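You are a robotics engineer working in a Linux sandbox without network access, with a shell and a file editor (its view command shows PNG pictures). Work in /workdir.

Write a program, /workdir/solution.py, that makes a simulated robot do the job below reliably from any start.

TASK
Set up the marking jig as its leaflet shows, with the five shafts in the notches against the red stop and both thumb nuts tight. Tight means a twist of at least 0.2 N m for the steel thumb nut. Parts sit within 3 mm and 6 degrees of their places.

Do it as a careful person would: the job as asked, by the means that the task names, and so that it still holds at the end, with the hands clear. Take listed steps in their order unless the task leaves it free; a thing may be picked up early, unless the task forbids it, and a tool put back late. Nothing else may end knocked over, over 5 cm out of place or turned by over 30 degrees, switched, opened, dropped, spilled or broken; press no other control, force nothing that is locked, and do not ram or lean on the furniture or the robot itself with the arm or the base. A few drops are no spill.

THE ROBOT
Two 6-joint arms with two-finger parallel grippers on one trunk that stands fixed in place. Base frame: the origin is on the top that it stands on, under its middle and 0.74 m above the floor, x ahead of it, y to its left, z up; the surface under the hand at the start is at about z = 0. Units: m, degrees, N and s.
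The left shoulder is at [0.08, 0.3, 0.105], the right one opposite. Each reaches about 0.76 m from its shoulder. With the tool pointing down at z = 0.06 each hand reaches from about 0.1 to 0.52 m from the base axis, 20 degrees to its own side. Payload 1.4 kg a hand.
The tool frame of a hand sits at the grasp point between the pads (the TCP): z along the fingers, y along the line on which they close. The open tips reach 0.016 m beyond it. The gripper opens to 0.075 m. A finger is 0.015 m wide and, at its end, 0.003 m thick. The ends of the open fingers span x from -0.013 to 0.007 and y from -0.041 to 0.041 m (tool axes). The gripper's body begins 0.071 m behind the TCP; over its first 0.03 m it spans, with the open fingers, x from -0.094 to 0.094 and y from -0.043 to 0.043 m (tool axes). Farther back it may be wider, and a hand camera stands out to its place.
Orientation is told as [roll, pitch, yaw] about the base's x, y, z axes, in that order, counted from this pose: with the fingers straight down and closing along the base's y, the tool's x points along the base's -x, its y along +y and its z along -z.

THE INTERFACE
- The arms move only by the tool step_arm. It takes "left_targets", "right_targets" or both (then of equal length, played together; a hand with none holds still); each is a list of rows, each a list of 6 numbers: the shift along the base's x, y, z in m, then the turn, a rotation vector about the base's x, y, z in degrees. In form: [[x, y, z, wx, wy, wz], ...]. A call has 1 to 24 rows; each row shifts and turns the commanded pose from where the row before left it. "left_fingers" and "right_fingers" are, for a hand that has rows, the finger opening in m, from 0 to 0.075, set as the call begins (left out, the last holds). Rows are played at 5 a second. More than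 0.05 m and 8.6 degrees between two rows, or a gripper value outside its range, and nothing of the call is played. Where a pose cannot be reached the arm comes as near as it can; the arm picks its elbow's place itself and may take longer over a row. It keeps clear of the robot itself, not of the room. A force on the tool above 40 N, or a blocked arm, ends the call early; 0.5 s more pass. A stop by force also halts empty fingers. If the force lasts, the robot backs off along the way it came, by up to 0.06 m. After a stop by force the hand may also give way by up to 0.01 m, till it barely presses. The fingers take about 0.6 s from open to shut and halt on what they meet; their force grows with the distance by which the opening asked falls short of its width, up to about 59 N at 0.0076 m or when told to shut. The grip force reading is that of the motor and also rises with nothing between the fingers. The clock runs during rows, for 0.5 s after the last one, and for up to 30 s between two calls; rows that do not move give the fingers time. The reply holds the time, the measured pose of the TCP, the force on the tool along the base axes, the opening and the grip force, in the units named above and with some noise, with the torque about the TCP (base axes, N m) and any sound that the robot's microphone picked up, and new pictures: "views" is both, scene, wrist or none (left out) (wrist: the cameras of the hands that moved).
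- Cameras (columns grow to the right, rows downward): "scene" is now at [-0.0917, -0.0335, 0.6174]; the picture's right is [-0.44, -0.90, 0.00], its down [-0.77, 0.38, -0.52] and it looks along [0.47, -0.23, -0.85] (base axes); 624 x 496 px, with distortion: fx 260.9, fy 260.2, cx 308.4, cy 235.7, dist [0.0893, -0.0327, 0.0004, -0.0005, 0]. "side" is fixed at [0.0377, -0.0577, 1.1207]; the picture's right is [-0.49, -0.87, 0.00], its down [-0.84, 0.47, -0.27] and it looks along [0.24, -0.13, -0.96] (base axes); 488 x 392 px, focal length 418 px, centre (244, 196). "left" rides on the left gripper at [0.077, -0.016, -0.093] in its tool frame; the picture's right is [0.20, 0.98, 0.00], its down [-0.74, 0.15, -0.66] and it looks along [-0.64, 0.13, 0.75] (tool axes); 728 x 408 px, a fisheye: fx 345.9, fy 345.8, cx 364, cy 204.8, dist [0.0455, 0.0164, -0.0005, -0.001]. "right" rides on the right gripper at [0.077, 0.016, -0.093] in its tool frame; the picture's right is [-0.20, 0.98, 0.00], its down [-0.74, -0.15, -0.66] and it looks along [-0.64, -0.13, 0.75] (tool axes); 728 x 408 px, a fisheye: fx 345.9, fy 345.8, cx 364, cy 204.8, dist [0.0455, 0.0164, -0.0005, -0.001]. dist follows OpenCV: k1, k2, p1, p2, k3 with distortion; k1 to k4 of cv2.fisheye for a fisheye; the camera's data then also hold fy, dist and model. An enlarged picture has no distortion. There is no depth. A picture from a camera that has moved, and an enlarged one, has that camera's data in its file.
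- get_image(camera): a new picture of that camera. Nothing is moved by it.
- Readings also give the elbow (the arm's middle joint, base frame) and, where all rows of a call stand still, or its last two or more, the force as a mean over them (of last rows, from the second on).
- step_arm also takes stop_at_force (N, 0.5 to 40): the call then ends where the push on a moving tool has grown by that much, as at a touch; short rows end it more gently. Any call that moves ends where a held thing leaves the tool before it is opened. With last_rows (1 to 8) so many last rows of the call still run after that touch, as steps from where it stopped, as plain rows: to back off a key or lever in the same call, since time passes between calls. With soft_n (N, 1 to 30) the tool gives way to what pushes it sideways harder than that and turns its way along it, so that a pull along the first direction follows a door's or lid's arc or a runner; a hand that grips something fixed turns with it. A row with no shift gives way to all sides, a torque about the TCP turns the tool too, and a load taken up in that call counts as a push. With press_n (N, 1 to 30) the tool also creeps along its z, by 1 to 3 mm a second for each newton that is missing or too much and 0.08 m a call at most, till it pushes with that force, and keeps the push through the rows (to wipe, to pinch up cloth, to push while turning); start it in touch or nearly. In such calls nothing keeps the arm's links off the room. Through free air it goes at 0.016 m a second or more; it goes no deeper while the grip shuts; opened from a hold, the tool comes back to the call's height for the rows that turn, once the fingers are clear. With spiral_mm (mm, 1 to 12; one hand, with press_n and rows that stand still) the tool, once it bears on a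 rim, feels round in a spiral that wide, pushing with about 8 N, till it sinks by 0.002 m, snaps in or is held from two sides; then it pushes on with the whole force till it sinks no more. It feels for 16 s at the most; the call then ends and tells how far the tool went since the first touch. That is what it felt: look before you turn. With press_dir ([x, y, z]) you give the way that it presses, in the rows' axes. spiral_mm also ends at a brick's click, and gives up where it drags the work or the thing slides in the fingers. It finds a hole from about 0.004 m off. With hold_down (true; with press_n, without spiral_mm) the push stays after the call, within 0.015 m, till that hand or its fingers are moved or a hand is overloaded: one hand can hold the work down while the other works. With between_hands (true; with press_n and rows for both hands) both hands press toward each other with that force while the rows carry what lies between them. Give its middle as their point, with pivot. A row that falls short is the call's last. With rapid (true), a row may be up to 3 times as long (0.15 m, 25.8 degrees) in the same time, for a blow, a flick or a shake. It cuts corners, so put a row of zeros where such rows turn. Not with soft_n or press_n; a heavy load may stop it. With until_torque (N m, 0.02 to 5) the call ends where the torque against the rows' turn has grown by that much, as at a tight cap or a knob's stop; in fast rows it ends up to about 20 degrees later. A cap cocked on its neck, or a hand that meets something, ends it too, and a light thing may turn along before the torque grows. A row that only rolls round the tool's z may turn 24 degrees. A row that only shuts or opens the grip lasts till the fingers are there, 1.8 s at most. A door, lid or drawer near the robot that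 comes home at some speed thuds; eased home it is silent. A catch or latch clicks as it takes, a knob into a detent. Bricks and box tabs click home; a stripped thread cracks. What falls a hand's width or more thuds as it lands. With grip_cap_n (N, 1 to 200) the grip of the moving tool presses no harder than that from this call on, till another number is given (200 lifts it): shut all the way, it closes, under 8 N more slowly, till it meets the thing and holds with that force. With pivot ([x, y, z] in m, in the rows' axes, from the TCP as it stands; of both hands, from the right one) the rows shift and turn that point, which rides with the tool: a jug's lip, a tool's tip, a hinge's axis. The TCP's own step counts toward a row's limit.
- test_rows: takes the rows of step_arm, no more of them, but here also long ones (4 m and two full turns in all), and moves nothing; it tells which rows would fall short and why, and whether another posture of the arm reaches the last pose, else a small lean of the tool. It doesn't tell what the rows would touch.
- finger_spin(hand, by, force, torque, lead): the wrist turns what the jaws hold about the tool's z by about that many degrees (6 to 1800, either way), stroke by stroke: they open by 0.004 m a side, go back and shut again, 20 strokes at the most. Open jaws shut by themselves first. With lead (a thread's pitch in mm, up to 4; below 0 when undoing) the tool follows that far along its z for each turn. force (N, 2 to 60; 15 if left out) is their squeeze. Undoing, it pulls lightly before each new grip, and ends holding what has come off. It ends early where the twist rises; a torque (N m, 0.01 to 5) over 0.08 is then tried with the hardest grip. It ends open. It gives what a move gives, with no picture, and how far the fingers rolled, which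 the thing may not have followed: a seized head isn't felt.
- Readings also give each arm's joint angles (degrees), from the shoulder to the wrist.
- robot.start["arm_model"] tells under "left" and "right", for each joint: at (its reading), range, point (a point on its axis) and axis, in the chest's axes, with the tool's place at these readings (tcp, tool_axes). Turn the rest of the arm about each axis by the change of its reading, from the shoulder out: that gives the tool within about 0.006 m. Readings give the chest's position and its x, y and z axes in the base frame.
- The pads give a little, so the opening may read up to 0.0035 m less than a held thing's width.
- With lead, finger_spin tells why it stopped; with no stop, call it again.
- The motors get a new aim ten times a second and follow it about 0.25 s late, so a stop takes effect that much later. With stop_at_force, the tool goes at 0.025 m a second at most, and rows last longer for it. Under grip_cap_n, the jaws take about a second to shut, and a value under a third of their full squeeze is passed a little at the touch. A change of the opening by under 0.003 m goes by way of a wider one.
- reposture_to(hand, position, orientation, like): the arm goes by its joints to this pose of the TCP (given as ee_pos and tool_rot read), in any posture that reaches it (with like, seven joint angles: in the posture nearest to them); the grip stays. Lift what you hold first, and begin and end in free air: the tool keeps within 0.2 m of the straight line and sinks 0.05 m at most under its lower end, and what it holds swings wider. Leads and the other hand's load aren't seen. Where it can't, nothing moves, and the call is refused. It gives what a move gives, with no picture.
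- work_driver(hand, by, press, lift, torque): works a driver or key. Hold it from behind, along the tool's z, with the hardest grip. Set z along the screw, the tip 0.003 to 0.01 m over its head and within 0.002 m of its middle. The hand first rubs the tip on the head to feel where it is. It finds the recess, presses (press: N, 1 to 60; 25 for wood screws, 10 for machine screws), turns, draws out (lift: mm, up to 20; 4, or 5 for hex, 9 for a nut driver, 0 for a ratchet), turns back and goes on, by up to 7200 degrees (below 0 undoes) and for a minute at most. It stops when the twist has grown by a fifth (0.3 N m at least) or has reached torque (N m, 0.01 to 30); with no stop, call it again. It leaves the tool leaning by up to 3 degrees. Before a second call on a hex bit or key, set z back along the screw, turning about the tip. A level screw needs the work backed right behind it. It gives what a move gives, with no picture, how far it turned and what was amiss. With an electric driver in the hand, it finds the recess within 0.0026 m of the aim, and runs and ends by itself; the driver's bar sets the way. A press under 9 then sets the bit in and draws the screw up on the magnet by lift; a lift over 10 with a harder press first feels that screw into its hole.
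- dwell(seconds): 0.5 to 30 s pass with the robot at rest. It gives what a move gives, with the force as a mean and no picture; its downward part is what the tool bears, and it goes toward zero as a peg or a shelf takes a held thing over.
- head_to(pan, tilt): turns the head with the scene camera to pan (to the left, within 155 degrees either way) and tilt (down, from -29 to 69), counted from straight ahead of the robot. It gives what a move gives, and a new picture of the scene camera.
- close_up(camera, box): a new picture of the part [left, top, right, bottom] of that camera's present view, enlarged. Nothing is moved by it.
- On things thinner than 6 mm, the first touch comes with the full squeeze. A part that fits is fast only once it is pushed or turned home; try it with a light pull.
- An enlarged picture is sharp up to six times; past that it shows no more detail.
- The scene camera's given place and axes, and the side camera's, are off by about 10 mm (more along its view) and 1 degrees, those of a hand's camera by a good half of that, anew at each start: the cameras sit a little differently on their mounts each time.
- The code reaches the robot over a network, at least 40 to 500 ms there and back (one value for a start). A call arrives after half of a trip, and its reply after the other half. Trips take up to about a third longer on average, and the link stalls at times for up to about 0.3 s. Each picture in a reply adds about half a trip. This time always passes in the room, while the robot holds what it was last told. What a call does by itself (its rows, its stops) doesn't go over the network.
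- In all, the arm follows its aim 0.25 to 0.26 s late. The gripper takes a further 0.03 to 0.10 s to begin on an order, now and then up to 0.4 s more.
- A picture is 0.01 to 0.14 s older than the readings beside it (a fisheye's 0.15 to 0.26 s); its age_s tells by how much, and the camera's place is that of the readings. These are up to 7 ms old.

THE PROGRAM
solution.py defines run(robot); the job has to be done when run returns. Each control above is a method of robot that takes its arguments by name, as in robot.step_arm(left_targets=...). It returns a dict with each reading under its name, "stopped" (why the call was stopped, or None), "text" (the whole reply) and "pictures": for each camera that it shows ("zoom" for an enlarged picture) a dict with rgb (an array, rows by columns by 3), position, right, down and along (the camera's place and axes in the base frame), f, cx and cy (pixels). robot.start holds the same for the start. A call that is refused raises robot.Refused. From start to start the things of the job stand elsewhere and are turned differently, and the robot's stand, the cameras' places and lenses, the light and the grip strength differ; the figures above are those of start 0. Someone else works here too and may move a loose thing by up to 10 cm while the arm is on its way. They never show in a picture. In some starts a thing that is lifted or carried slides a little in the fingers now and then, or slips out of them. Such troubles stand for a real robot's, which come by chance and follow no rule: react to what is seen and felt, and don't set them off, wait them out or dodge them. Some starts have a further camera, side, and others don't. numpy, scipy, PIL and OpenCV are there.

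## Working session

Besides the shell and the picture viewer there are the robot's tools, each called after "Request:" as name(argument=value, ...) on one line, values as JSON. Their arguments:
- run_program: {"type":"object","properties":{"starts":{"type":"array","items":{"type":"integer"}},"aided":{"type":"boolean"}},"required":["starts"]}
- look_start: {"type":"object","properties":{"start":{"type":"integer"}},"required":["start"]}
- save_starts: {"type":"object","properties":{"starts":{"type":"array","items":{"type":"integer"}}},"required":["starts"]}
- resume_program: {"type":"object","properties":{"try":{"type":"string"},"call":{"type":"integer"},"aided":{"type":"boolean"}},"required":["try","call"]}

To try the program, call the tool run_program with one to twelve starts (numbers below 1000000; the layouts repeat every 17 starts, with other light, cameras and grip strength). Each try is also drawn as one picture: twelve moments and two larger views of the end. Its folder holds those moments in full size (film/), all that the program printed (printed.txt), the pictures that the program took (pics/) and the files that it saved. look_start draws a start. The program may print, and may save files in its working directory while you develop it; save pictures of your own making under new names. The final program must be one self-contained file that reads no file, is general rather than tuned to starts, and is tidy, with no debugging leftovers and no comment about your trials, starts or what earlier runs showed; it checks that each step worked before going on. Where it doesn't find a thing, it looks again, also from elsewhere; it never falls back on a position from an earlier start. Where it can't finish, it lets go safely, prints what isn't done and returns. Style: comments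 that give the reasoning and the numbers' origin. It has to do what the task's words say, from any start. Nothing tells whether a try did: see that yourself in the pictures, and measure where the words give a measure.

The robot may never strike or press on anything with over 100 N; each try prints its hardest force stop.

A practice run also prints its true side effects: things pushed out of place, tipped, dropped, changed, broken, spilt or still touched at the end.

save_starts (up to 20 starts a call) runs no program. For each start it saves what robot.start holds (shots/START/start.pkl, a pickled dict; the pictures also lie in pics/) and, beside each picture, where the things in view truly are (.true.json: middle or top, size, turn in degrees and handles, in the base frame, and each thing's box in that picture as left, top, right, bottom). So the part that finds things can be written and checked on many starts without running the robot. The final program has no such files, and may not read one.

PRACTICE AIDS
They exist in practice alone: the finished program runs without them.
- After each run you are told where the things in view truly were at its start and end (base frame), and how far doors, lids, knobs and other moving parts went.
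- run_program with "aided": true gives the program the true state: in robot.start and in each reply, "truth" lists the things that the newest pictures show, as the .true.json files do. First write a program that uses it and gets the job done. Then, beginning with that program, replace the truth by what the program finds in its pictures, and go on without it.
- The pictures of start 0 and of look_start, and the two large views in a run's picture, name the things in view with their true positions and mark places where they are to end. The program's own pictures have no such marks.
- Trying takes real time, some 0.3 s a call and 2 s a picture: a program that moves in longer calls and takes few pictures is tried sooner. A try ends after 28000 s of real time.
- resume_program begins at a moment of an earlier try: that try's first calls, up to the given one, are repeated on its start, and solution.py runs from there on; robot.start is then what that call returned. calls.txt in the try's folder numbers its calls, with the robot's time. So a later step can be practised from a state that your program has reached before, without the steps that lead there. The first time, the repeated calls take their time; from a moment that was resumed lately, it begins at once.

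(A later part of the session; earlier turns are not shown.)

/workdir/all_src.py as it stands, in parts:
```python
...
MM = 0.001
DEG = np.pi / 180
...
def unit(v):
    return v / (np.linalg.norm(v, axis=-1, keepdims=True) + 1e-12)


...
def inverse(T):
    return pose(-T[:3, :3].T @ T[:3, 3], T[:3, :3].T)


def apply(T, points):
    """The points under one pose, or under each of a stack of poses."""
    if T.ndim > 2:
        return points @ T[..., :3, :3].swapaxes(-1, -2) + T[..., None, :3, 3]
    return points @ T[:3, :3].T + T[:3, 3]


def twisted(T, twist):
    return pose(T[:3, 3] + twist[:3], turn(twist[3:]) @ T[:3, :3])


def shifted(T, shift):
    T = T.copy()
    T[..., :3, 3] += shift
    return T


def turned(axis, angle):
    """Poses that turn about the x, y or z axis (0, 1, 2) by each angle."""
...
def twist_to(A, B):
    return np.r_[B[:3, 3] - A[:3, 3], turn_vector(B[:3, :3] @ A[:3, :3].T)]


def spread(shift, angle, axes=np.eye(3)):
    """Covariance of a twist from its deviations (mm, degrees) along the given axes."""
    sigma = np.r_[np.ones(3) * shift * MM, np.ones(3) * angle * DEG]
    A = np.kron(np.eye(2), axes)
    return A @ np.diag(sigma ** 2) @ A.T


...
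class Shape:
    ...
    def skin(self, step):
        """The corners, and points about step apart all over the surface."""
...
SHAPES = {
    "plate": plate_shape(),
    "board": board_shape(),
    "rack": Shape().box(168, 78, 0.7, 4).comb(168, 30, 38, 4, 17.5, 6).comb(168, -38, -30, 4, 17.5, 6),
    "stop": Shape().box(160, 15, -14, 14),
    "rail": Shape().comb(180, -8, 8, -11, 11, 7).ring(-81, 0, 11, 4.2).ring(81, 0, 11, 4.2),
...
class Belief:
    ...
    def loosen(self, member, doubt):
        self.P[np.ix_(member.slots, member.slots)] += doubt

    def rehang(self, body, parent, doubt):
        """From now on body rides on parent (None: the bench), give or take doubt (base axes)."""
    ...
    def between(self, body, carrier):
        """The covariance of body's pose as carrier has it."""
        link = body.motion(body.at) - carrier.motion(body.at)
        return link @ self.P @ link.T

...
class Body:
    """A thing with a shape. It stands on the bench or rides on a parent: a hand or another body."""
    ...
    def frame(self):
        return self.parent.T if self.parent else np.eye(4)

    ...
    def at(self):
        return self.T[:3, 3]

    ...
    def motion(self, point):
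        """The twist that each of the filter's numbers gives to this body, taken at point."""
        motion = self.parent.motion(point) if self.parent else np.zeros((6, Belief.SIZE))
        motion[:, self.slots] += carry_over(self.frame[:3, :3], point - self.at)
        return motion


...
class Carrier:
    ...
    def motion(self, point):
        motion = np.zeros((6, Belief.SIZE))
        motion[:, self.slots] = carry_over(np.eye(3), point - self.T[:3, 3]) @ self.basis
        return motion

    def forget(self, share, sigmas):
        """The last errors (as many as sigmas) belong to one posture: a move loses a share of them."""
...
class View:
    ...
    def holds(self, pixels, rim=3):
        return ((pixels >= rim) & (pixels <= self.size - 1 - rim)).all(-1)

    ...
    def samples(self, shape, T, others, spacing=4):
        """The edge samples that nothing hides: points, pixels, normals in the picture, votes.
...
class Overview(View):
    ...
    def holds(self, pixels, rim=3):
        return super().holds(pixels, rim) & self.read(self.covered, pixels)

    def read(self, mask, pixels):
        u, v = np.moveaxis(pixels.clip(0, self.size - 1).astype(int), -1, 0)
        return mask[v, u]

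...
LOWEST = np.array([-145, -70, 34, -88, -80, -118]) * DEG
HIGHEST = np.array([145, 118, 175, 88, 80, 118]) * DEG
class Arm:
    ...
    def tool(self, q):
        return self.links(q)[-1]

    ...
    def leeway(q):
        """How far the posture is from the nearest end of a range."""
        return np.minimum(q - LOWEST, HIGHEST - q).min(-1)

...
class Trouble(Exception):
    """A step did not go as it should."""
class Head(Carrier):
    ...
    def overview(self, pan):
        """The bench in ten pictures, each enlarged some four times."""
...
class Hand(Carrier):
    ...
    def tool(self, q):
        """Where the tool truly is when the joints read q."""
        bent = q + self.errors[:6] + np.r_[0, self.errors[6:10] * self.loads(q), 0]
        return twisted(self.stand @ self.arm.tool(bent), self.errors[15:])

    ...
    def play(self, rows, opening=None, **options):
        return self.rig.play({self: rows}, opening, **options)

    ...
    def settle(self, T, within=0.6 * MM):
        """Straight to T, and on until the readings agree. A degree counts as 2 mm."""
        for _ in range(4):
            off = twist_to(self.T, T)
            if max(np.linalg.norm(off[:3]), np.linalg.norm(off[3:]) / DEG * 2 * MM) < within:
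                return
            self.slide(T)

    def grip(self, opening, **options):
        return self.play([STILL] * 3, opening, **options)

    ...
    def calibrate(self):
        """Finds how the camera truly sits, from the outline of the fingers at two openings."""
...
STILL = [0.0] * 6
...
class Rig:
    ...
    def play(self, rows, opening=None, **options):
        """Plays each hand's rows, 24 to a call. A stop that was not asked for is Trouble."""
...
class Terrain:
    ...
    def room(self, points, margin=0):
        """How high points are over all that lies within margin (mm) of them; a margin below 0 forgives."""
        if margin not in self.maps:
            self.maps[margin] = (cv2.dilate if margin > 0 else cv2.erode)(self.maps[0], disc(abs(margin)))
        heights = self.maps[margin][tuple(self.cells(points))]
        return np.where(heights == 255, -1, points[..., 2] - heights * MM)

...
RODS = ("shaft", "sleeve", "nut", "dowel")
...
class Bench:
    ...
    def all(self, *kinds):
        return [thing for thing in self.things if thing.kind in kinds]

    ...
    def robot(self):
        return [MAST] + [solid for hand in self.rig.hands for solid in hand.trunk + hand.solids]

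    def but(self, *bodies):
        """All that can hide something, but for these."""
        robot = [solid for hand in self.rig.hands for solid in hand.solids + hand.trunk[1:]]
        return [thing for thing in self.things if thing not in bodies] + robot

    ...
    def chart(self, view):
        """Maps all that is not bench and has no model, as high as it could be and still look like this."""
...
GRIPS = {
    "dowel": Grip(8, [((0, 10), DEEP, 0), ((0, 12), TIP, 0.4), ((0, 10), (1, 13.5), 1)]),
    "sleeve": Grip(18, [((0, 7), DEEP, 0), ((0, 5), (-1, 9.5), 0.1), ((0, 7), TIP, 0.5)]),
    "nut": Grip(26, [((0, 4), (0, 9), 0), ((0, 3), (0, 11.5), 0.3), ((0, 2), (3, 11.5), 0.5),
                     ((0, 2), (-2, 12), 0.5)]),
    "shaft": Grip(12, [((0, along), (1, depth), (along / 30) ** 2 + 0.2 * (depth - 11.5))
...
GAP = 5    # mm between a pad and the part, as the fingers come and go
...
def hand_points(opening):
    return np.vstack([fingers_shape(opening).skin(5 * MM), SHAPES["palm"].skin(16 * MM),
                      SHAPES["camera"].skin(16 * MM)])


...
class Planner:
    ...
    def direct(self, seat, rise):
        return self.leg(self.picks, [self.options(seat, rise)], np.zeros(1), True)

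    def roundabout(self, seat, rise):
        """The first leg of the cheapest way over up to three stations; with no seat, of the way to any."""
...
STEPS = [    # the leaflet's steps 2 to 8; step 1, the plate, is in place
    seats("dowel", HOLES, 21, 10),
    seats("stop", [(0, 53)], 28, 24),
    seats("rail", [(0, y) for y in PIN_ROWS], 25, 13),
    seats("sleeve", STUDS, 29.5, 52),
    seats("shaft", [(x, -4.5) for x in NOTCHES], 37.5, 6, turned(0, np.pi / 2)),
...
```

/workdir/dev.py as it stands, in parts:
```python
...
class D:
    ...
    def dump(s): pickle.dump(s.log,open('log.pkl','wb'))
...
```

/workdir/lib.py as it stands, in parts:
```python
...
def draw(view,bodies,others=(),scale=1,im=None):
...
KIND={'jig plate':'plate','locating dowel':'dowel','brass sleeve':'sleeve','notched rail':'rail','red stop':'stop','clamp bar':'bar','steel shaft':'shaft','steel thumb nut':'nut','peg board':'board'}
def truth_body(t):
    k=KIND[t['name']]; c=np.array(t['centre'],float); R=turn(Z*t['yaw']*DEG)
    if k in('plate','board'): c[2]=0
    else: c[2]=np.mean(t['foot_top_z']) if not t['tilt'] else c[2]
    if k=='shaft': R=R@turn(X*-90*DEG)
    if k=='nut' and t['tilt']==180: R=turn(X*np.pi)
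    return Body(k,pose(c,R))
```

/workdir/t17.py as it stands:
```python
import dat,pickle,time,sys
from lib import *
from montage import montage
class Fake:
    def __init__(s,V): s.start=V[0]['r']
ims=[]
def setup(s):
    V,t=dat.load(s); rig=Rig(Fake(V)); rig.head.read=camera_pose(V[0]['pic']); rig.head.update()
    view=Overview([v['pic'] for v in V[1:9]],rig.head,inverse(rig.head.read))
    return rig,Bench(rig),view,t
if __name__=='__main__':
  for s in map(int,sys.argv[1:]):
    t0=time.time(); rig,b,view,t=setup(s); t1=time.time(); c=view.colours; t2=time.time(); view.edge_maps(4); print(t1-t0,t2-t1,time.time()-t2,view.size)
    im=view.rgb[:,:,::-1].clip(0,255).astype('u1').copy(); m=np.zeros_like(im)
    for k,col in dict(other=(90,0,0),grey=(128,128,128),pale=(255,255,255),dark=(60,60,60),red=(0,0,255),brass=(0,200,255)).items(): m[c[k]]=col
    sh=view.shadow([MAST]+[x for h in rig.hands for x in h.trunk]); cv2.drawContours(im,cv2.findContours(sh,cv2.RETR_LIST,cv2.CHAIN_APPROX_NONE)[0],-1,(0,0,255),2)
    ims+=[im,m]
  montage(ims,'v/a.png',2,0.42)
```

```bash
cd /workdir; cat > src/j_move.py <<'E'


# ---------------------------------------------------------------------------
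# Getting about. One arm works at a time; the other is folded up out of the
# head's view.
# ---------------------------------------------------------------------------

FOLDED = np.array([0, -54, 102, 22, 0, 0]) * DEG
DRAWN_IN = np.array([0, -20, 110, 60, 0, 0]) * DEG    # the hand near its shoulder, a quarter of a metre up


def raised(hand, T, rise):
    """The posture with the tool rise over T. Higher up, the wrist's range makes it lean outward."""
    out = unit((T[:3, 3] - hand.arm.base) * [1, 1, 0])
    for lean in np.arange(0, 80, 2) * DEG:
        q = hand.aim(twisted(T, np.r_[rise * Z - 0.03 * lean * out, lean * np.cross(out, Z)]))
        if Arm.leeway(q[[0, 1, 2, 3, 0, 0]] * [1, 1, 1, 1, 0, 0]) > -DEG:
            break
    return q.clip(LOWEST - 2 * DEG, HIGHEST + 2 * DEG)


def shaft_of(hand, T, low, high):
    """The postures on the way from low over T to high over it."""
    return [raised(hand, T, rise) for rise in np.linspace(low, high, int(abs(high - low) / 0.025) + 2)]


class Pilot:
    def __init__(self, bench):
        self.bench, self.rig = bench, bench.rig

    @staticmethod
    def outline(hand):
        """Points all over the hand and what it holds, in the tool's frame."""
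        points = hand_points(10 * int(hand.width / MM / 10 + 1))
        return np.vstack([points, apply(hand.held.local, hand.held.shape.skin(6 * MM))]) if hand.held else points

    def clear(self, hand, path, terrain):
        """Whether the hand stays off all things on this path. Till it has seen the bench it keeps farther off."""
        doubt = hand.motion(hand.T[:3, 3])[:3]
        margin = 12 if np.trace(doubt @ self.rig.belief.P @ doubt.T) < (12 * MM) ** 2 else 25
        postures = np.vstack([np.linspace(a, b, int(np.abs(b - a).max() / (2 * DEG)) + 2)
                              for a, b in itertools.pairwise(path)])
        tools = hand.stand @ hand.arm.tool(postures + hand.errors[:6])
        return terrain.room(apply(tools, self.outline(hand)), margin).min() > margin * MM

    def climb(self, hand, T, height):
        """How far the tool must rise from T for its lowest point to be at height."""
        return max(height - apply(T, self.outline(hand))[:, 2].min(), 0)

    def travel(self, hand, T, rise, opening=None):
        """Up, across at the lowest height that is clear, and down to rise over T."""
        self.fold(*[other for other in self.rig.hands if other is not hand])
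        if self.folded(hand):
            hand.play(hand.rows([DRAWN_IN]), opening)
        terrain = self.bench.terrain()
        for height in np.arange(0.04, 0.2, 0.02):
            up = shaft_of(hand, hand.T, 0, self.climb(hand, hand.T, height))
            down = shaft_of(hand, T, max(self.climb(hand, T, height), rise), rise)
            if self.clear(hand, [up[-1], down[0]], terrain):
                break
        else:
            up += [np.r_[q[0], DRAWN_IN[1:5], q[5]] for q in (up[-1], down[0])]
        hand.play(hand.rows(up[1:] + down) + [STILL], opening)

    @staticmethod
    def folded(hand):
        return np.abs(hand.q - FOLDED)[1:].max() < 12 * DEG

    def fold(self, *hands):
        rows, terrain = {}, self.bench.terrain()
        for hand in hands:
            if not self.folded(hand):
                for height in np.arange(0.06, 0.2, 0.02):
                    up = shaft_of(hand, hand.T, 0, self.climb(hand, hand.T, height))
                    inward = [np.r_[up[-1][0], DRAWN_IN[1:5], up[-1][5]], DRAWN_IN]
                    if self.clear(hand, up[-1:] + inward, terrain):
                        break
                rows[hand] = hand.rows(up[1:] + inward + [FOLDED])
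        if rows:
            self.rig.play(rows)
E
cat > src/k_job.py <<'E'


# ---------------------------------------------------------------------------
# The job.
# ---------------------------------------------------------------------------

def misfit(body, T):
    """How far the body's corners are from where they would be at T, at most. A rod may turn about its axis."""
    points = body.shape.hull * ([0, 0, 1] if body.kind in RODS else 1)
    return np.linalg.norm(apply(body.T, points) - apply(T, points), axis=1).max()


class Job:
    ATTEMPTS = 9    # for one seat; passing a part on or turning it over takes up to three

    def __init__(self, robot):
        self.rig = Rig(robot)
        self.belief, self.bench = self.rig.belief, Bench(self.rig)
        self.pilot = Pilot(self.bench)

    @property
    def plate(self):
        return self.bench.all("plate")[0]

    # -- looking --

    def begin(self):
        self.pilot.fold(*self.rig.hands)
        for hand in self.rig.hands:
            if not hand.calibrate():
                raise Trouble("a hand camera does not see its fingers")
        self.survey()

    def survey(self):
        self.pilot.fold(*self.rig.hands)
        view = self.rig.head.overview(0)
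        self.bench.survey(view)
        self.bench.chart(view)

    def look(self, hand, target=None):
        """One picture by the hand's camera. Raises Trouble if target, or what is held, is not borne out."""
        view, bench = hand.view(), self.bench
        if hand.held:
            self.feel(hand)
            for slip in (1, 5):    # it may have slid or turned between the pads
                self.belief.loosen(hand.held, slip ** 2 * spread((0.3, 0.05, 0.6), (0.2, 1, 0.2)))
                if bench.sight(view, hand.held, 0.5).support >= 0.5:
                    break
        # Large things come first: they fix the camera, so that no look-alike passes for a small one.
        near = [thing for thing in bench.things if thing is not hand.held and thing.kind != "leaflet"
                and np.linalg.norm(thing.at - hand.T[:3, 3]) < 0.17 + thing.shape.reach]
        counts = {thing: view.samples(thing.shape, thing.T, bench.but(thing))[3].sum() for thing in near}
        near.sort(key=counts.get, reverse=True)
        for thing in near[:3]:
            if thing is not target and counts[thing] > 12:
                bench.sight(view, thing, 0.62)
        if target and bench.sight(view, target, 0.45).support < 0.45:
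            raise Trouble(f"the {target.kind} is not where it was")

    def feel(self, hand):
        """The pads give by up to 3.5 mm."""
        if not -4.5 < hand.width / MM - GRIPS[hand.held.kind].width < 2.5:
            raise Trouble(f"the fingers are {hand.width / MM:.0f} mm apart on the {hand.held.kind}")

    # -- taking and setting down --

    def pick(self, leg):
        hand, part = leg.hand, leg.part
        opening = (GRIPS[part.kind].width + 2 * GAP) * MM
        self.pilot.travel(hand, part.T @ leg.grip, 0.08, opening)
        for rise in (25 * MM, 0):
            self.belief.loosen(part, spread((1, 1, 0.1), 0.7))
            self.look(hand, part)
            hand.play(hand.rows([raised(hand, part.T @ leg.grip, 25 * MM)]) + [STILL])
            hand.settle(shifted(part.T @ leg.grip, rise * Z), (0.6 if rise == 0 else 3) * MM)
        hand.grip(0)
        self.belief.rehang(part, hand, spread((0.3, 1.2, 0.3), (1.5, 1, 1), hand.T[:3, :3]))
        hand.held = part
        self.feel(hand)
        hand.settle(shifted(hand.T, 25 * MM * Z), 4 * MM)
        hand.forget(1, 1.5 * hand.SLACK)
        self.look(hand)

    def hover(self, hand, goal, rise):
        """Brings the held part over goal() until a picture shows it there."""
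        for _ in range(4):
            hand.settle(shifted(goal(), rise * Z) @ inverse(hand.held.local), 0.4 * MM)
            self.look(hand, self.plate)
            if misfit(hand.held, shifted(goal(), (hand.held.at - goal()[:3, 3]) * Z)) < 0.6 * MM:
                return

    def lower(self, hand, depth):
        """Goes down by depth and tells by how much the hand fell short of it."""
        aim = shifted(hand.T, -depth * Z)
        hand.slide(aim, 0.25)
        return hand.T[2, 3] - aim[2, 3]

    def insert(self, leg, seat):
        hand, part, plate = leg.hand, leg.part, self.plate
        local = inverse(plate.T) @ leg.goal
        slide = 2.5 * MM * (part.kind == "shaft")

        def goal():
            return plate.T @ shifted(local, -slide * Y)

        self.pilot.travel(hand, goal() @ inverse(part.local), seat.travel + 0.035)
        self.look(hand, plate)
        for _ in range(4):
            self.hover(hand, goal, seat.travel + 4 * MM)
            height = part.at[2] - goal()[2, 3]
            if height > 14 * MM and self.lower(hand, 12 * MM) > 4 * MM:
                continue
            self.lower(hand, part.at[2] - goal()[2, 3] + 3 * MM)
            if slide:
                hand.slide(shifted(hand.T, (slide + 2 * MM) * plate.T[:3, 1]), 0.25)
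            self.look(hand, plate)
            if part.at[2] - goal()[2, 3] < 2.5 * MM:
                return
        raise Trouble(f"the {part.kind} does not go home")

    def set_down(self, leg):
        hand, part = leg.hand, leg.part
        self.pilot.travel(hand, leg.goal @ inverse(part.local), 0.04)
        self.look(hand)
        hand.settle(shifted(leg.goal, 8 * MM * Z) @ inverse(part.local), MM)
        self.lower(hand, 10 * MM)

    def release(self, hand, parent):
        part, hand.held = hand.held, None
        self.belief.rehang(part, parent, spread(0.7, 1))
        hand.grip((GRIPS[part.kind].width + 2 * GAP) * MM)
        hand.forget(1, 1.5 * hand.SLACK)
        hand.play(hand.rows(shaft_of(hand, hand.T, 0, 35 * MM)[1:], 0.6) + [STILL])
        self.look(hand, part)

    # -- the order of things --

    def occupant(self, seat):
        """The part that sits in seat, within the task's 3 mm."""
        for part in self.bench.all(seat.kind):
            if min(misfit(part, self.plate.T @ seat.T @ T) for T in holds(seat.kind)[2]) < 3 * MM:
                return part
        return None

    def plan(self, seat):
        seated = [self.occupant(other) for step in STEPS for other in step]
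        planners = [Planner(self.bench, part) for part in self.bench.all(seat.kind) if part not in seated]
        if not planners:
            raise Trouble(f"no {seat.kind} is in sight")
        T, rise = self.plate.T @ seat.T, seat.travel + 8 * MM
        legs = [planner.direct(T, rise) for planner in planners]
        if min(leg.cost for leg in legs) > 4:
            legs += [planner.roundabout(T, rise) for planner in planners]
        leg = min(legs, key=lambda leg: leg.cost)
        if leg.cost == np.inf:
            raise Trouble(f"no hand can get at a {seat.kind}")
        return leg

    def carry_out(self, leg, seat):
        self.pick(leg)
        if leg.last:
            self.insert(leg, seat)
            self.release(leg.hand, self.plate)
        else:
            self.set_down(leg)
            self.release(leg.hand, None)

    def fill(self, seat):
        for _ in range(self.ATTEMPTS):
            if self.occupant(seat):
                return
            self.carry_out(self.plan(seat), seat)
E
cat > devrun.py <<'E'
import sys,os,time,pickle,traceback
sys.path.insert(0,'/workdir')
import lib
from lib import *
LOG=open('log.txt','w',buffering=1)
G={'n':0,'pic':0,'clock':0,'job':None,'view':None,'truth':None,'drawn':[]}
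def log(*a): print(f"[{G['n']} {G['clock']:.0f}s]",*a,file=LOG)
def fmt(v,p=1): return '['+' '.join(f'{x:.{p}f}' for x in np.ravel(v))+']'
class Spy:
    def __init__(s,robot): s._r=robot; s.start=robot.start; s.Refused=robot.Refused
    def __getattr__(s,name):
        f=getattr(s._r,name)
        def g(**k):
            r=f(**k); G['n']+=1; G['clock']=r.get('clock',G['clock']) or G['clock']
            if r.get('truth'): G['truth']=r['truth']
            if name!='close_up':
                hs=[h for h in('left','right') if h+'_targets' in k or k.get('hand')==h]
                t=name+' '+' '.join(f"{a}={b}" for a,b in k.items() if not a.endswith('targets'))
                for h in hs:
                    if h+'_targets' in k:
                        R=np.array(k[h+'_targets']); t+=f" {h[0]}{len(R)}{fmt(R.sum(0)*[1e3,1e3,1e3,1,1,1])}"
                    t+=f" ->{fmt(np.array(r[h+'_ee_pos'])*1e3)}{fmt(r[h+'_tool_rot'])} F{fmt(r[h+'_ft_force'],0)} M{fmt(r[h+'_ft_torque'],2)} w{r[h+'_grip_width']*1e3:.1f}"
                if r.get('stopped'): t+=' STOPPED '+str(r['stopped'])
                extra=[l for l in r.get('text','').split('\n') if l.strip() and not l.startswith(('left_','right_','clock','chest','head pan'))]
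                log('  .',t,' | '.join(extra)[:400])
            return r
        return g
def wrap(cls,name,before=None,after=None):
    f=getattr(cls,name)
    def g(self,*a,**k):
        if before: before(self,*a,**k)
        r=f(self,*a,**k)
        if after: after(r,self,*a,**k)
        return r
    setattr(cls,name,g)
_sight=Bench.sight
def sight(self,view,body,*a,**k):
    T=body.T; L=inverse(view.carrier.T)@T; d=np.sqrt(np.diag(self.belief.between(body,view.carrier)))*U
    seen=_sight(self,view,body,*a,**k); G['view']=view; G['drawn'].append((body,Body(body.kind,seen.T),view.carrier.T@L@inverse(T)))
    G['drawn'][-1][1].T=view.carrier.T@L@inverse(T)@seen.T
    if type(view) is View or seen.support<.6: log(f"    see {body.kind}{'*' if isinstance(body.parent,Hand) else ''} s{seen.support:.2f} n{seen.count} z{seen.surprise:.1f} off{fmt(twist_to(T,seen.T)*U)} sd{fmt(d)}>{fmt(np.sqrt(np.diag(seen.doubt))*U)}")
    return seen
Bench.sight=sight
_look=Job.look
def look(self,hand,*a,**k):
    G['drawn']=[]; t0=time.process_time()
    try: return _look(self,hand,*a,**k)
    finally:
        v=G['view']
        if v is not None and type(v) is View:
            bodies={b:(b if b in self.bench.things else s) for b,s,_ in G['drawn']}
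            im=draw(v,list(bodies.values()),self.bench.but(*bodies)); cv2.imwrite(f"k{G['n']:04d}.jpg",im,[1,88])
        G['view']=None
        t=f"  look cpu{time.process_time()-t0:.1f} tool{fmt(hand.T[:3,3]*1e3)}"
        if hand.held: t+=f" held{fmt(hand.held.local[:3,3]*1e3)} z{fmt(hand.held.local[:3,2],2)}"
        log(t+truth_text(self,hand.held or (a[0] if a else None)))
Job.look=look
def truth_text(job,part):
    if part is None or not job.bench.all('plate'): return ''
    rel=inverse(job.plate.T)@part.T; t=f" {part.kind}@plate{fmt(rel[:3,3]*1e3)} x{fmt(rel[:3,0],3)} z{fmt(rel[:3,2],3)}"
    tr=G['truth'] or []; P=[x for x in tr if x['name']=='jig plate']; C=[x for x in tr if KIND.get(x['name'])==part.kind]
    if P: G['plate']=P[0]
    if C and 'plate' in G:
        c=min(C,key=lambda x:np.linalg.norm(np.array(x['centre'])-part.at)); Tp=truth_body(G['plate']).T
        if Tp[:3,0]@job.plate.T[:3,0]<0: Tp=Tp@turned(2,np.pi)
        t+=f" TRUE{fmt(apply(inverse(Tp),np.array(c['centre']))*1e3)} tilt{c['tilt']}"
    return t
def save(job,tag):
    r=job.rig.robot; job.rig.robot=None
    class P(pickle.Pickler):
        def persistent_id(s,o):
            if isinstance(o,Shape): return [k for k,v in SHAPES.items() if v is o][0]
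    with open(f"state{G['n']}.pkl",'wb') as f: P(f).dump(job)
    job.rig.robot=r; log('SAVED',tag)
def load(path,robot):
    class Q(pickle.Unpickler):
        def persistent_load(s,k): return SHAPES[k]
    job=Q(open(path,'rb')).load(); job.rig.robot=robot; G['n']=int(path.split('state')[-1][:-4]); return job
def tiltof(T): return round(np.degrees(np.arccos(np.clip(-T[2,2],-1,1))))
def on_leg(job,leg,*a):
    save(job,'leg'); log(f"LEG {leg.part.kind} {leg.hand.name} cost{leg.cost:.1f} last={leg.last} from{fmt(leg.part.at*1e3,0)} tilt{tiltof(leg.part.T@leg.grip)} to{fmt(leg.goal[:3,3]*1e3,0)} tilt{tiltof(leg.goal@leg.grip)} grip{fmt(leg.grip[:3,3]*1e3,0)} cpu{time.process_time():.0f}")
wrap(Job,'carry_out',on_leg)
for n in ('pick','insert','set_down','release','survey','recover','tighten'):
    if hasattr(Job,n): wrap(Job,n,(lambda n:lambda *a,**k:log(n.upper()))(n))
def on_chart(r,b,view):
    rgb=view.rgb; view.rgb=rgb.clip(0,255).astype('u1'); im=draw(view,b.things,b.but(*b.things)); view.rgb=rgb
    cv2.imwrite(f"s{G['n']:04d}.jpg",im,[1,85]); log('THINGS',' '.join(f"{t.kind}{fmt(t.at*1e3,0)}" for t in b.things))
wrap(Bench,'chart',None,on_chart)
wrap(Hand,'calibrate',None,lambda r,h:log('CAL',h.name,r,fmt(twist_to(h.nominal,h.mount)*U)))
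_init=Trouble.__init__
def tinit(s,*a): log('TROUBLE',*a); Exception.__init__(s,*a)
Trouble.__init__=tinit
E
cat > solution.py <<'E'
import sys; sys.path.insert(0,'/workdir')
from devrun import *
def run(robot):
    job=Job(Spy(robot))
    try:
        job.begin()
        for step in STEPS[:-1]:
            for seat in step: job.fill(seat)
        save(job,'end')
    except Exception:
        log(traceback.format_exc()); print(traceback.format_exc()[-600:])
E
cat o1.txt o2.txt
```

```text
(no output)
```

```bash
cd /workdir; python - <<'E'
p='src/j_move.py'; s=open(p).read()
s=s.replace("""        if Arm.leeway(q[[0, 1, 2, 3, 0, 0]] * [1, 1, 1, 1, 0, 0]) > -DEG:
""","""        if np.minimum(q - LOWEST, HIGHEST - q)[:4].min() > -DEG:
""")
s=s.replace("shaft_of","plumb")
open(p,'w').write(s)
p='src/k_job.py'; s=open(p).read()
s=s.replace("shaft_of","plumb")
open(p,'w').write(s)
E
while pgrep -f t18.py >/dev/null; do sleep 5; done; cat o1.txt o2.txt | sed 's/ bar.*shaft\[/ shaft[/'
```

```text
13 [8, 13, 20, 28, 29, 29, 41, 50, 50, 60, 62] plate[.79][.36] board[.91][.42] rack[.7][] leaflet[.86 .28][.26] shaft[.9 .89 .84 .82 .67][.57] sleeve[.94 .89][.46] nut[.87 .85][.64] dowel[.88 .87][.69]
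    shaft [132. 122.   6.] [-0.02 -0.64 -0.01] 3 44
5 [6, 9, 15, 20, 21, 21, 33, 41, 41, 51, 53] plate[.81][] board[.88][.41] rack[.64][] leaflet[.86 .42][.3] shaft[.87 .79 .79 .79 .69][.53] sleeve[.94 .93][.46] nut[.87 .77][.57] dowel[.9 .83][.6]
    nut [512. -56.  15.] [ 5.38  0.64 -3.47] 58 122
0 [8, 11, 16, 19, 20, 20, 31, 38, 38, 47, 49] plate[.84][] board[.85][.36] rack[.72][] leaflet[.95 .84][] shaft[.89 .88 .81 .8 .79][.59] sleeve[.95 .95][.48] nut[.88 .83][.58] dowel[.94 .89][.6]
1 [6, 11, 18, 27, 27, 28, 41, 48, 49, 59, 61] plate[.74][] board[.83][.31] rack[.64][] leaflet[.92][] shaft[.78 .74 .7 .67 .67][.47] sleeve[.94 .91][.35] nut[.87 .78][.49] dowel[.91 .87][.55]
2 [6, 10, 16, 20, 21, 22, 35, 44, 45, 55, 57] plate[.83][] board[.87][.35] rack[.64][.25] leaflet[.95 .5][] shaft[.87 .81 .8 .77 .75][.49] sleeve[.93 .89][.43] nut[.86 .84][.52] dowel[.81 .79][.58]
3 [7, 11, 18, 28, 29, 29, 42, 52, 53, 65, 66] plate[.81][] board[.84][.29] rack[.65][] leaflet[.93 .28][.25] shaft[.84 .74 .74 .73 .66][.46] sleeve[.92 .86][] nut[.81 .81][.51] dowel[.95 .88][.53]
4 [5, 8, 15, 23, 23, 24, 36, 46, 47, 61, 63] plate[.81][] board[.79][.45] rack[.66][.26] leaflet[.93 .34][.26] shaft[.88 .78 .76 .7 .7][.53] sleeve[.94 .81][] nut[.85 .74][.52] dowel[.94 .87][.58]
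6 [9, 13, 21, 24, 25, 26, 38, 47, 47, 58, 60] plate[.85][.2] board[.81][.32] rack[.64][] leaflet[.9 .8][] shaft[.82 .81 .78 .74 .72][.57] sleeve[.92 .89][.47] nut[.84 .83][.56] dowel[.88 .84][.63]
    sleeve [456.   92.   29.5] [ 12.31   2.21 -14.02] 2 0
    shaft [284. 258.   9.] [-4.11 -2.43  5.98] 0 24
7 [7, 11, 18, 21, 22, 22, 34, 40, 41, 50, 51] plate[.82][.1] board[.85][.39] rack[.72][] leaflet[.93 .84][] shaft[.91 .88 .81 .79 .74][.56] sleeve[.94 .94][.44] nut[.86 .82][.52] dowel[.91 .83][.58]
8 [7, 10, 17, 20, 21, 22, 32, 38, 39, 48, 49] plate[.77][] board[.89][.43] rack[.52][] leaflet[.91 .85][] shaft[.83 .81 .8 .79 .77][.54] sleeve[.95 .94][.38] nut[.83 .77][.6] dowel[.89 .84][.6]
    rail [ 399. -673.   11.] [30.31 11.01  0.17] 1 0
9 [4, 7, 12, 18, 19, 19, 31, 41, 41, 53, 55] plate[.81][] board[.87][.38] rack[.72][] leaflet[.96][] shaft[.89 .82 .81 .74 .71][.46] sleeve[.93 .91][.32] nut[.82 .75][.52] dowel[.94 .87][.54]
10 [7, 12, 21, 28, 28, 29, 48, 60, 61, 74, 76] plate[.83][] board[.85][.3] rack[.65][] leaflet[.95 .28][.27] shaft[.89 .84 .82 .8 .77][.58] sleeve[.96 .95][.45] nut[.84 .83][.51] dowel[.94 .89][.66]
11 [7, 13, 22, 25, 26, 27, 40, 50, 50, 63, 65] plate[.83][] board[.86][.4] rack[.63][] leaflet[.94 .81][] shaft[.82 .81 .77 .77 .7][.62] sleeve[.95 .92][.45] nut[.87 .82][.54] dowel[.84 .8][.73]
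12 [5, 8, 14, 20, 21, 21, 32, 42, 43, 57, 59] plate[.82][] board[.86][.35] rack[.66][] leaflet[.96][] shaft[.89 .85 .82 .79 .76][.36] sleeve[.94 .93][] nut[.88 .85][.53] dowel[.94 .92][.5]
    shaft [204. 460.   6.] [-0.28 -0.46 -0.03] 1 97
14 [7, 12, 20, 24, 24, 25, 38, 47, 48, 58, 60] plate[.84][] board[.84][.39] rack[.65][] leaflet[.95 .8][] shaft[.8 .78 .75 .73 .69][.54] sleeve[.95 .94][.47] nut[.86 .62][.53] dowel[.86 .83][.58]
    nut [398.  23.  12.] [ 3.49 -0.96  1.01] 90 65
15 [5, 7, 12, 14, 15, 15, 28, 37, 38, 50, 52] plate[.81][] board[.86][] rack[.6][] leaflet[.93 .76][] shaft[.81 .8 .8 .78 .77][.52] sleeve[.96 .94][.43] nut[.85 .84][.51] dowel[.79 .76][.59]
16 [7, 10, 18, 27, 27, 28, 42, 52, 53, 65, 67] plate[.83][] board[.85][] rack[.58][] leaflet[.94][] shaft[.85 .79 .77 .74 .73][.47] sleeve[.93 .64][.31] nut[.9 .79][.54] dowel[.94 .88][.54]
```

Request:
run_program(starts=[0], aided=true)

```text
start 0: the program ran to its end; ended at 120 s after 76 calls; force stops 0; side effects: none; picture: runs/008_start0/film.png
truly, at the start (base frame, m): jig plate middle [0.31, -0.259, 0.033], turned 85.0 degrees; locating dowel middle [0.392, 0.063, 0.021], turned -90.0 degrees; brass sleeve middle [0.2, -0.19, 0.016], turned -47.0 degrees; notched rail middle [0.176, -0.466, 0.011], turned -101.0 degrees; locating dowel middle [0.448, 0.063, 0.021], turned -90.0 degrees; brass sleeve middle [0.423, -0.124, 0.016], turned 50.0 degrees; notched rail middle [0.325, -0.51, 0.011], turned -111.0 degrees; red stop middle [0.402, -0.536, 0.014], turned -83.0 degrees; clamp bar middle [0.422, -0.271, 0.006], turned -88.0 degrees; steel shaft middle [0.369, 0.157, 0.006], turned 67.0 degrees; steel shaft middle [0.286, 0.032, 0.02], turned -94.0 degrees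; steel shaft middle [0.136, 0.019, 0.006], turned -18.0 degrees; steel shaft middle [0.282, -0.032, 0.02], turned -94.0 degrees; steel shaft middle [0.153, -0.124, 0.006], turned 58.0 degrees; steel thumb nut middle [0.368, -0.097, 0.01], turned 133.0 degrees; steel thumb nut middle [0.451, -0.009, 0.024], turned 157.0 degrees
truly, at the end (base frame, m): jig plate middle [0.31, -0.259, 0.033], turned 85.0 degrees; locating dowel middle [0.253, -0.299, 0.022], turned 104.0 degrees; brass sleeve middle [0.2, -0.19, 0.016], turned -47.0 degrees; notched rail middle [0.176, -0.466, 0.011], turned -101.0 degrees; locating dowel middle [0.455, 0.076, 0.021], turned -87.0 degrees; brass sleeve middle [0.423, -0.124, 0.016], turned 50.0 degrees; notched rail middle [0.325, -0.51, 0.011], turned -111.0 degrees; red stop middle [0.402, -0.536, 0.014], turned -83.0 degrees; clamp bar middle [0.422, -0.271, 0.006], turned -88.0 degrees; steel shaft middle [0.369, 0.157, 0.006], turned 67.0 degrees; steel shaft middle [0.286, 0.032, 0.02], turned -94.0 degrees; steel shaft middle [0.136, 0.019, 0.006], turned -18.0 degrees; steel shaft middle [0.282, -0.032, 0.02], turned -94.0 degrees; steel shaft middle [0.153, -0.124, 0.006], turned 58.0 degrees; steel thumb nut middle [0.368, -0.097, 0.01], turned 133.0 degrees; steel thumb nut middle [0.458, 0.004, 0.024], turned 156.0 degrees
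15, in fill
    self.carry_out(self.plan(seat), seat)
    ~~~~~~~~~~~~~~^^^^^^^^^^^^^^^^^^^^^^^
  File "/workdir/devrun.py", line 32, in g
    r=f(self,*a,**k)
  File "/workdir/all_src.py", line 1703, in carry_out
    self.pick(leg)
    ~~~~~~~~~^^^^^
  File "/workdir/devrun.py", line 32, in g
    r=f(self,*a,**k)
  File "/workdir/all_src.py", line 1622, in pick
    self.feel(hand)
    ~~~~~~~~~^^^^^^
  File "/workdir/all_src.py", line 1606, in feel
    raise Trouble(f"the fingers are {hand.width / MM:.0f} mm apart on the {hand.held.kind}")
lib.Trouble: the fingers are 0 mm apart on the dowel
```

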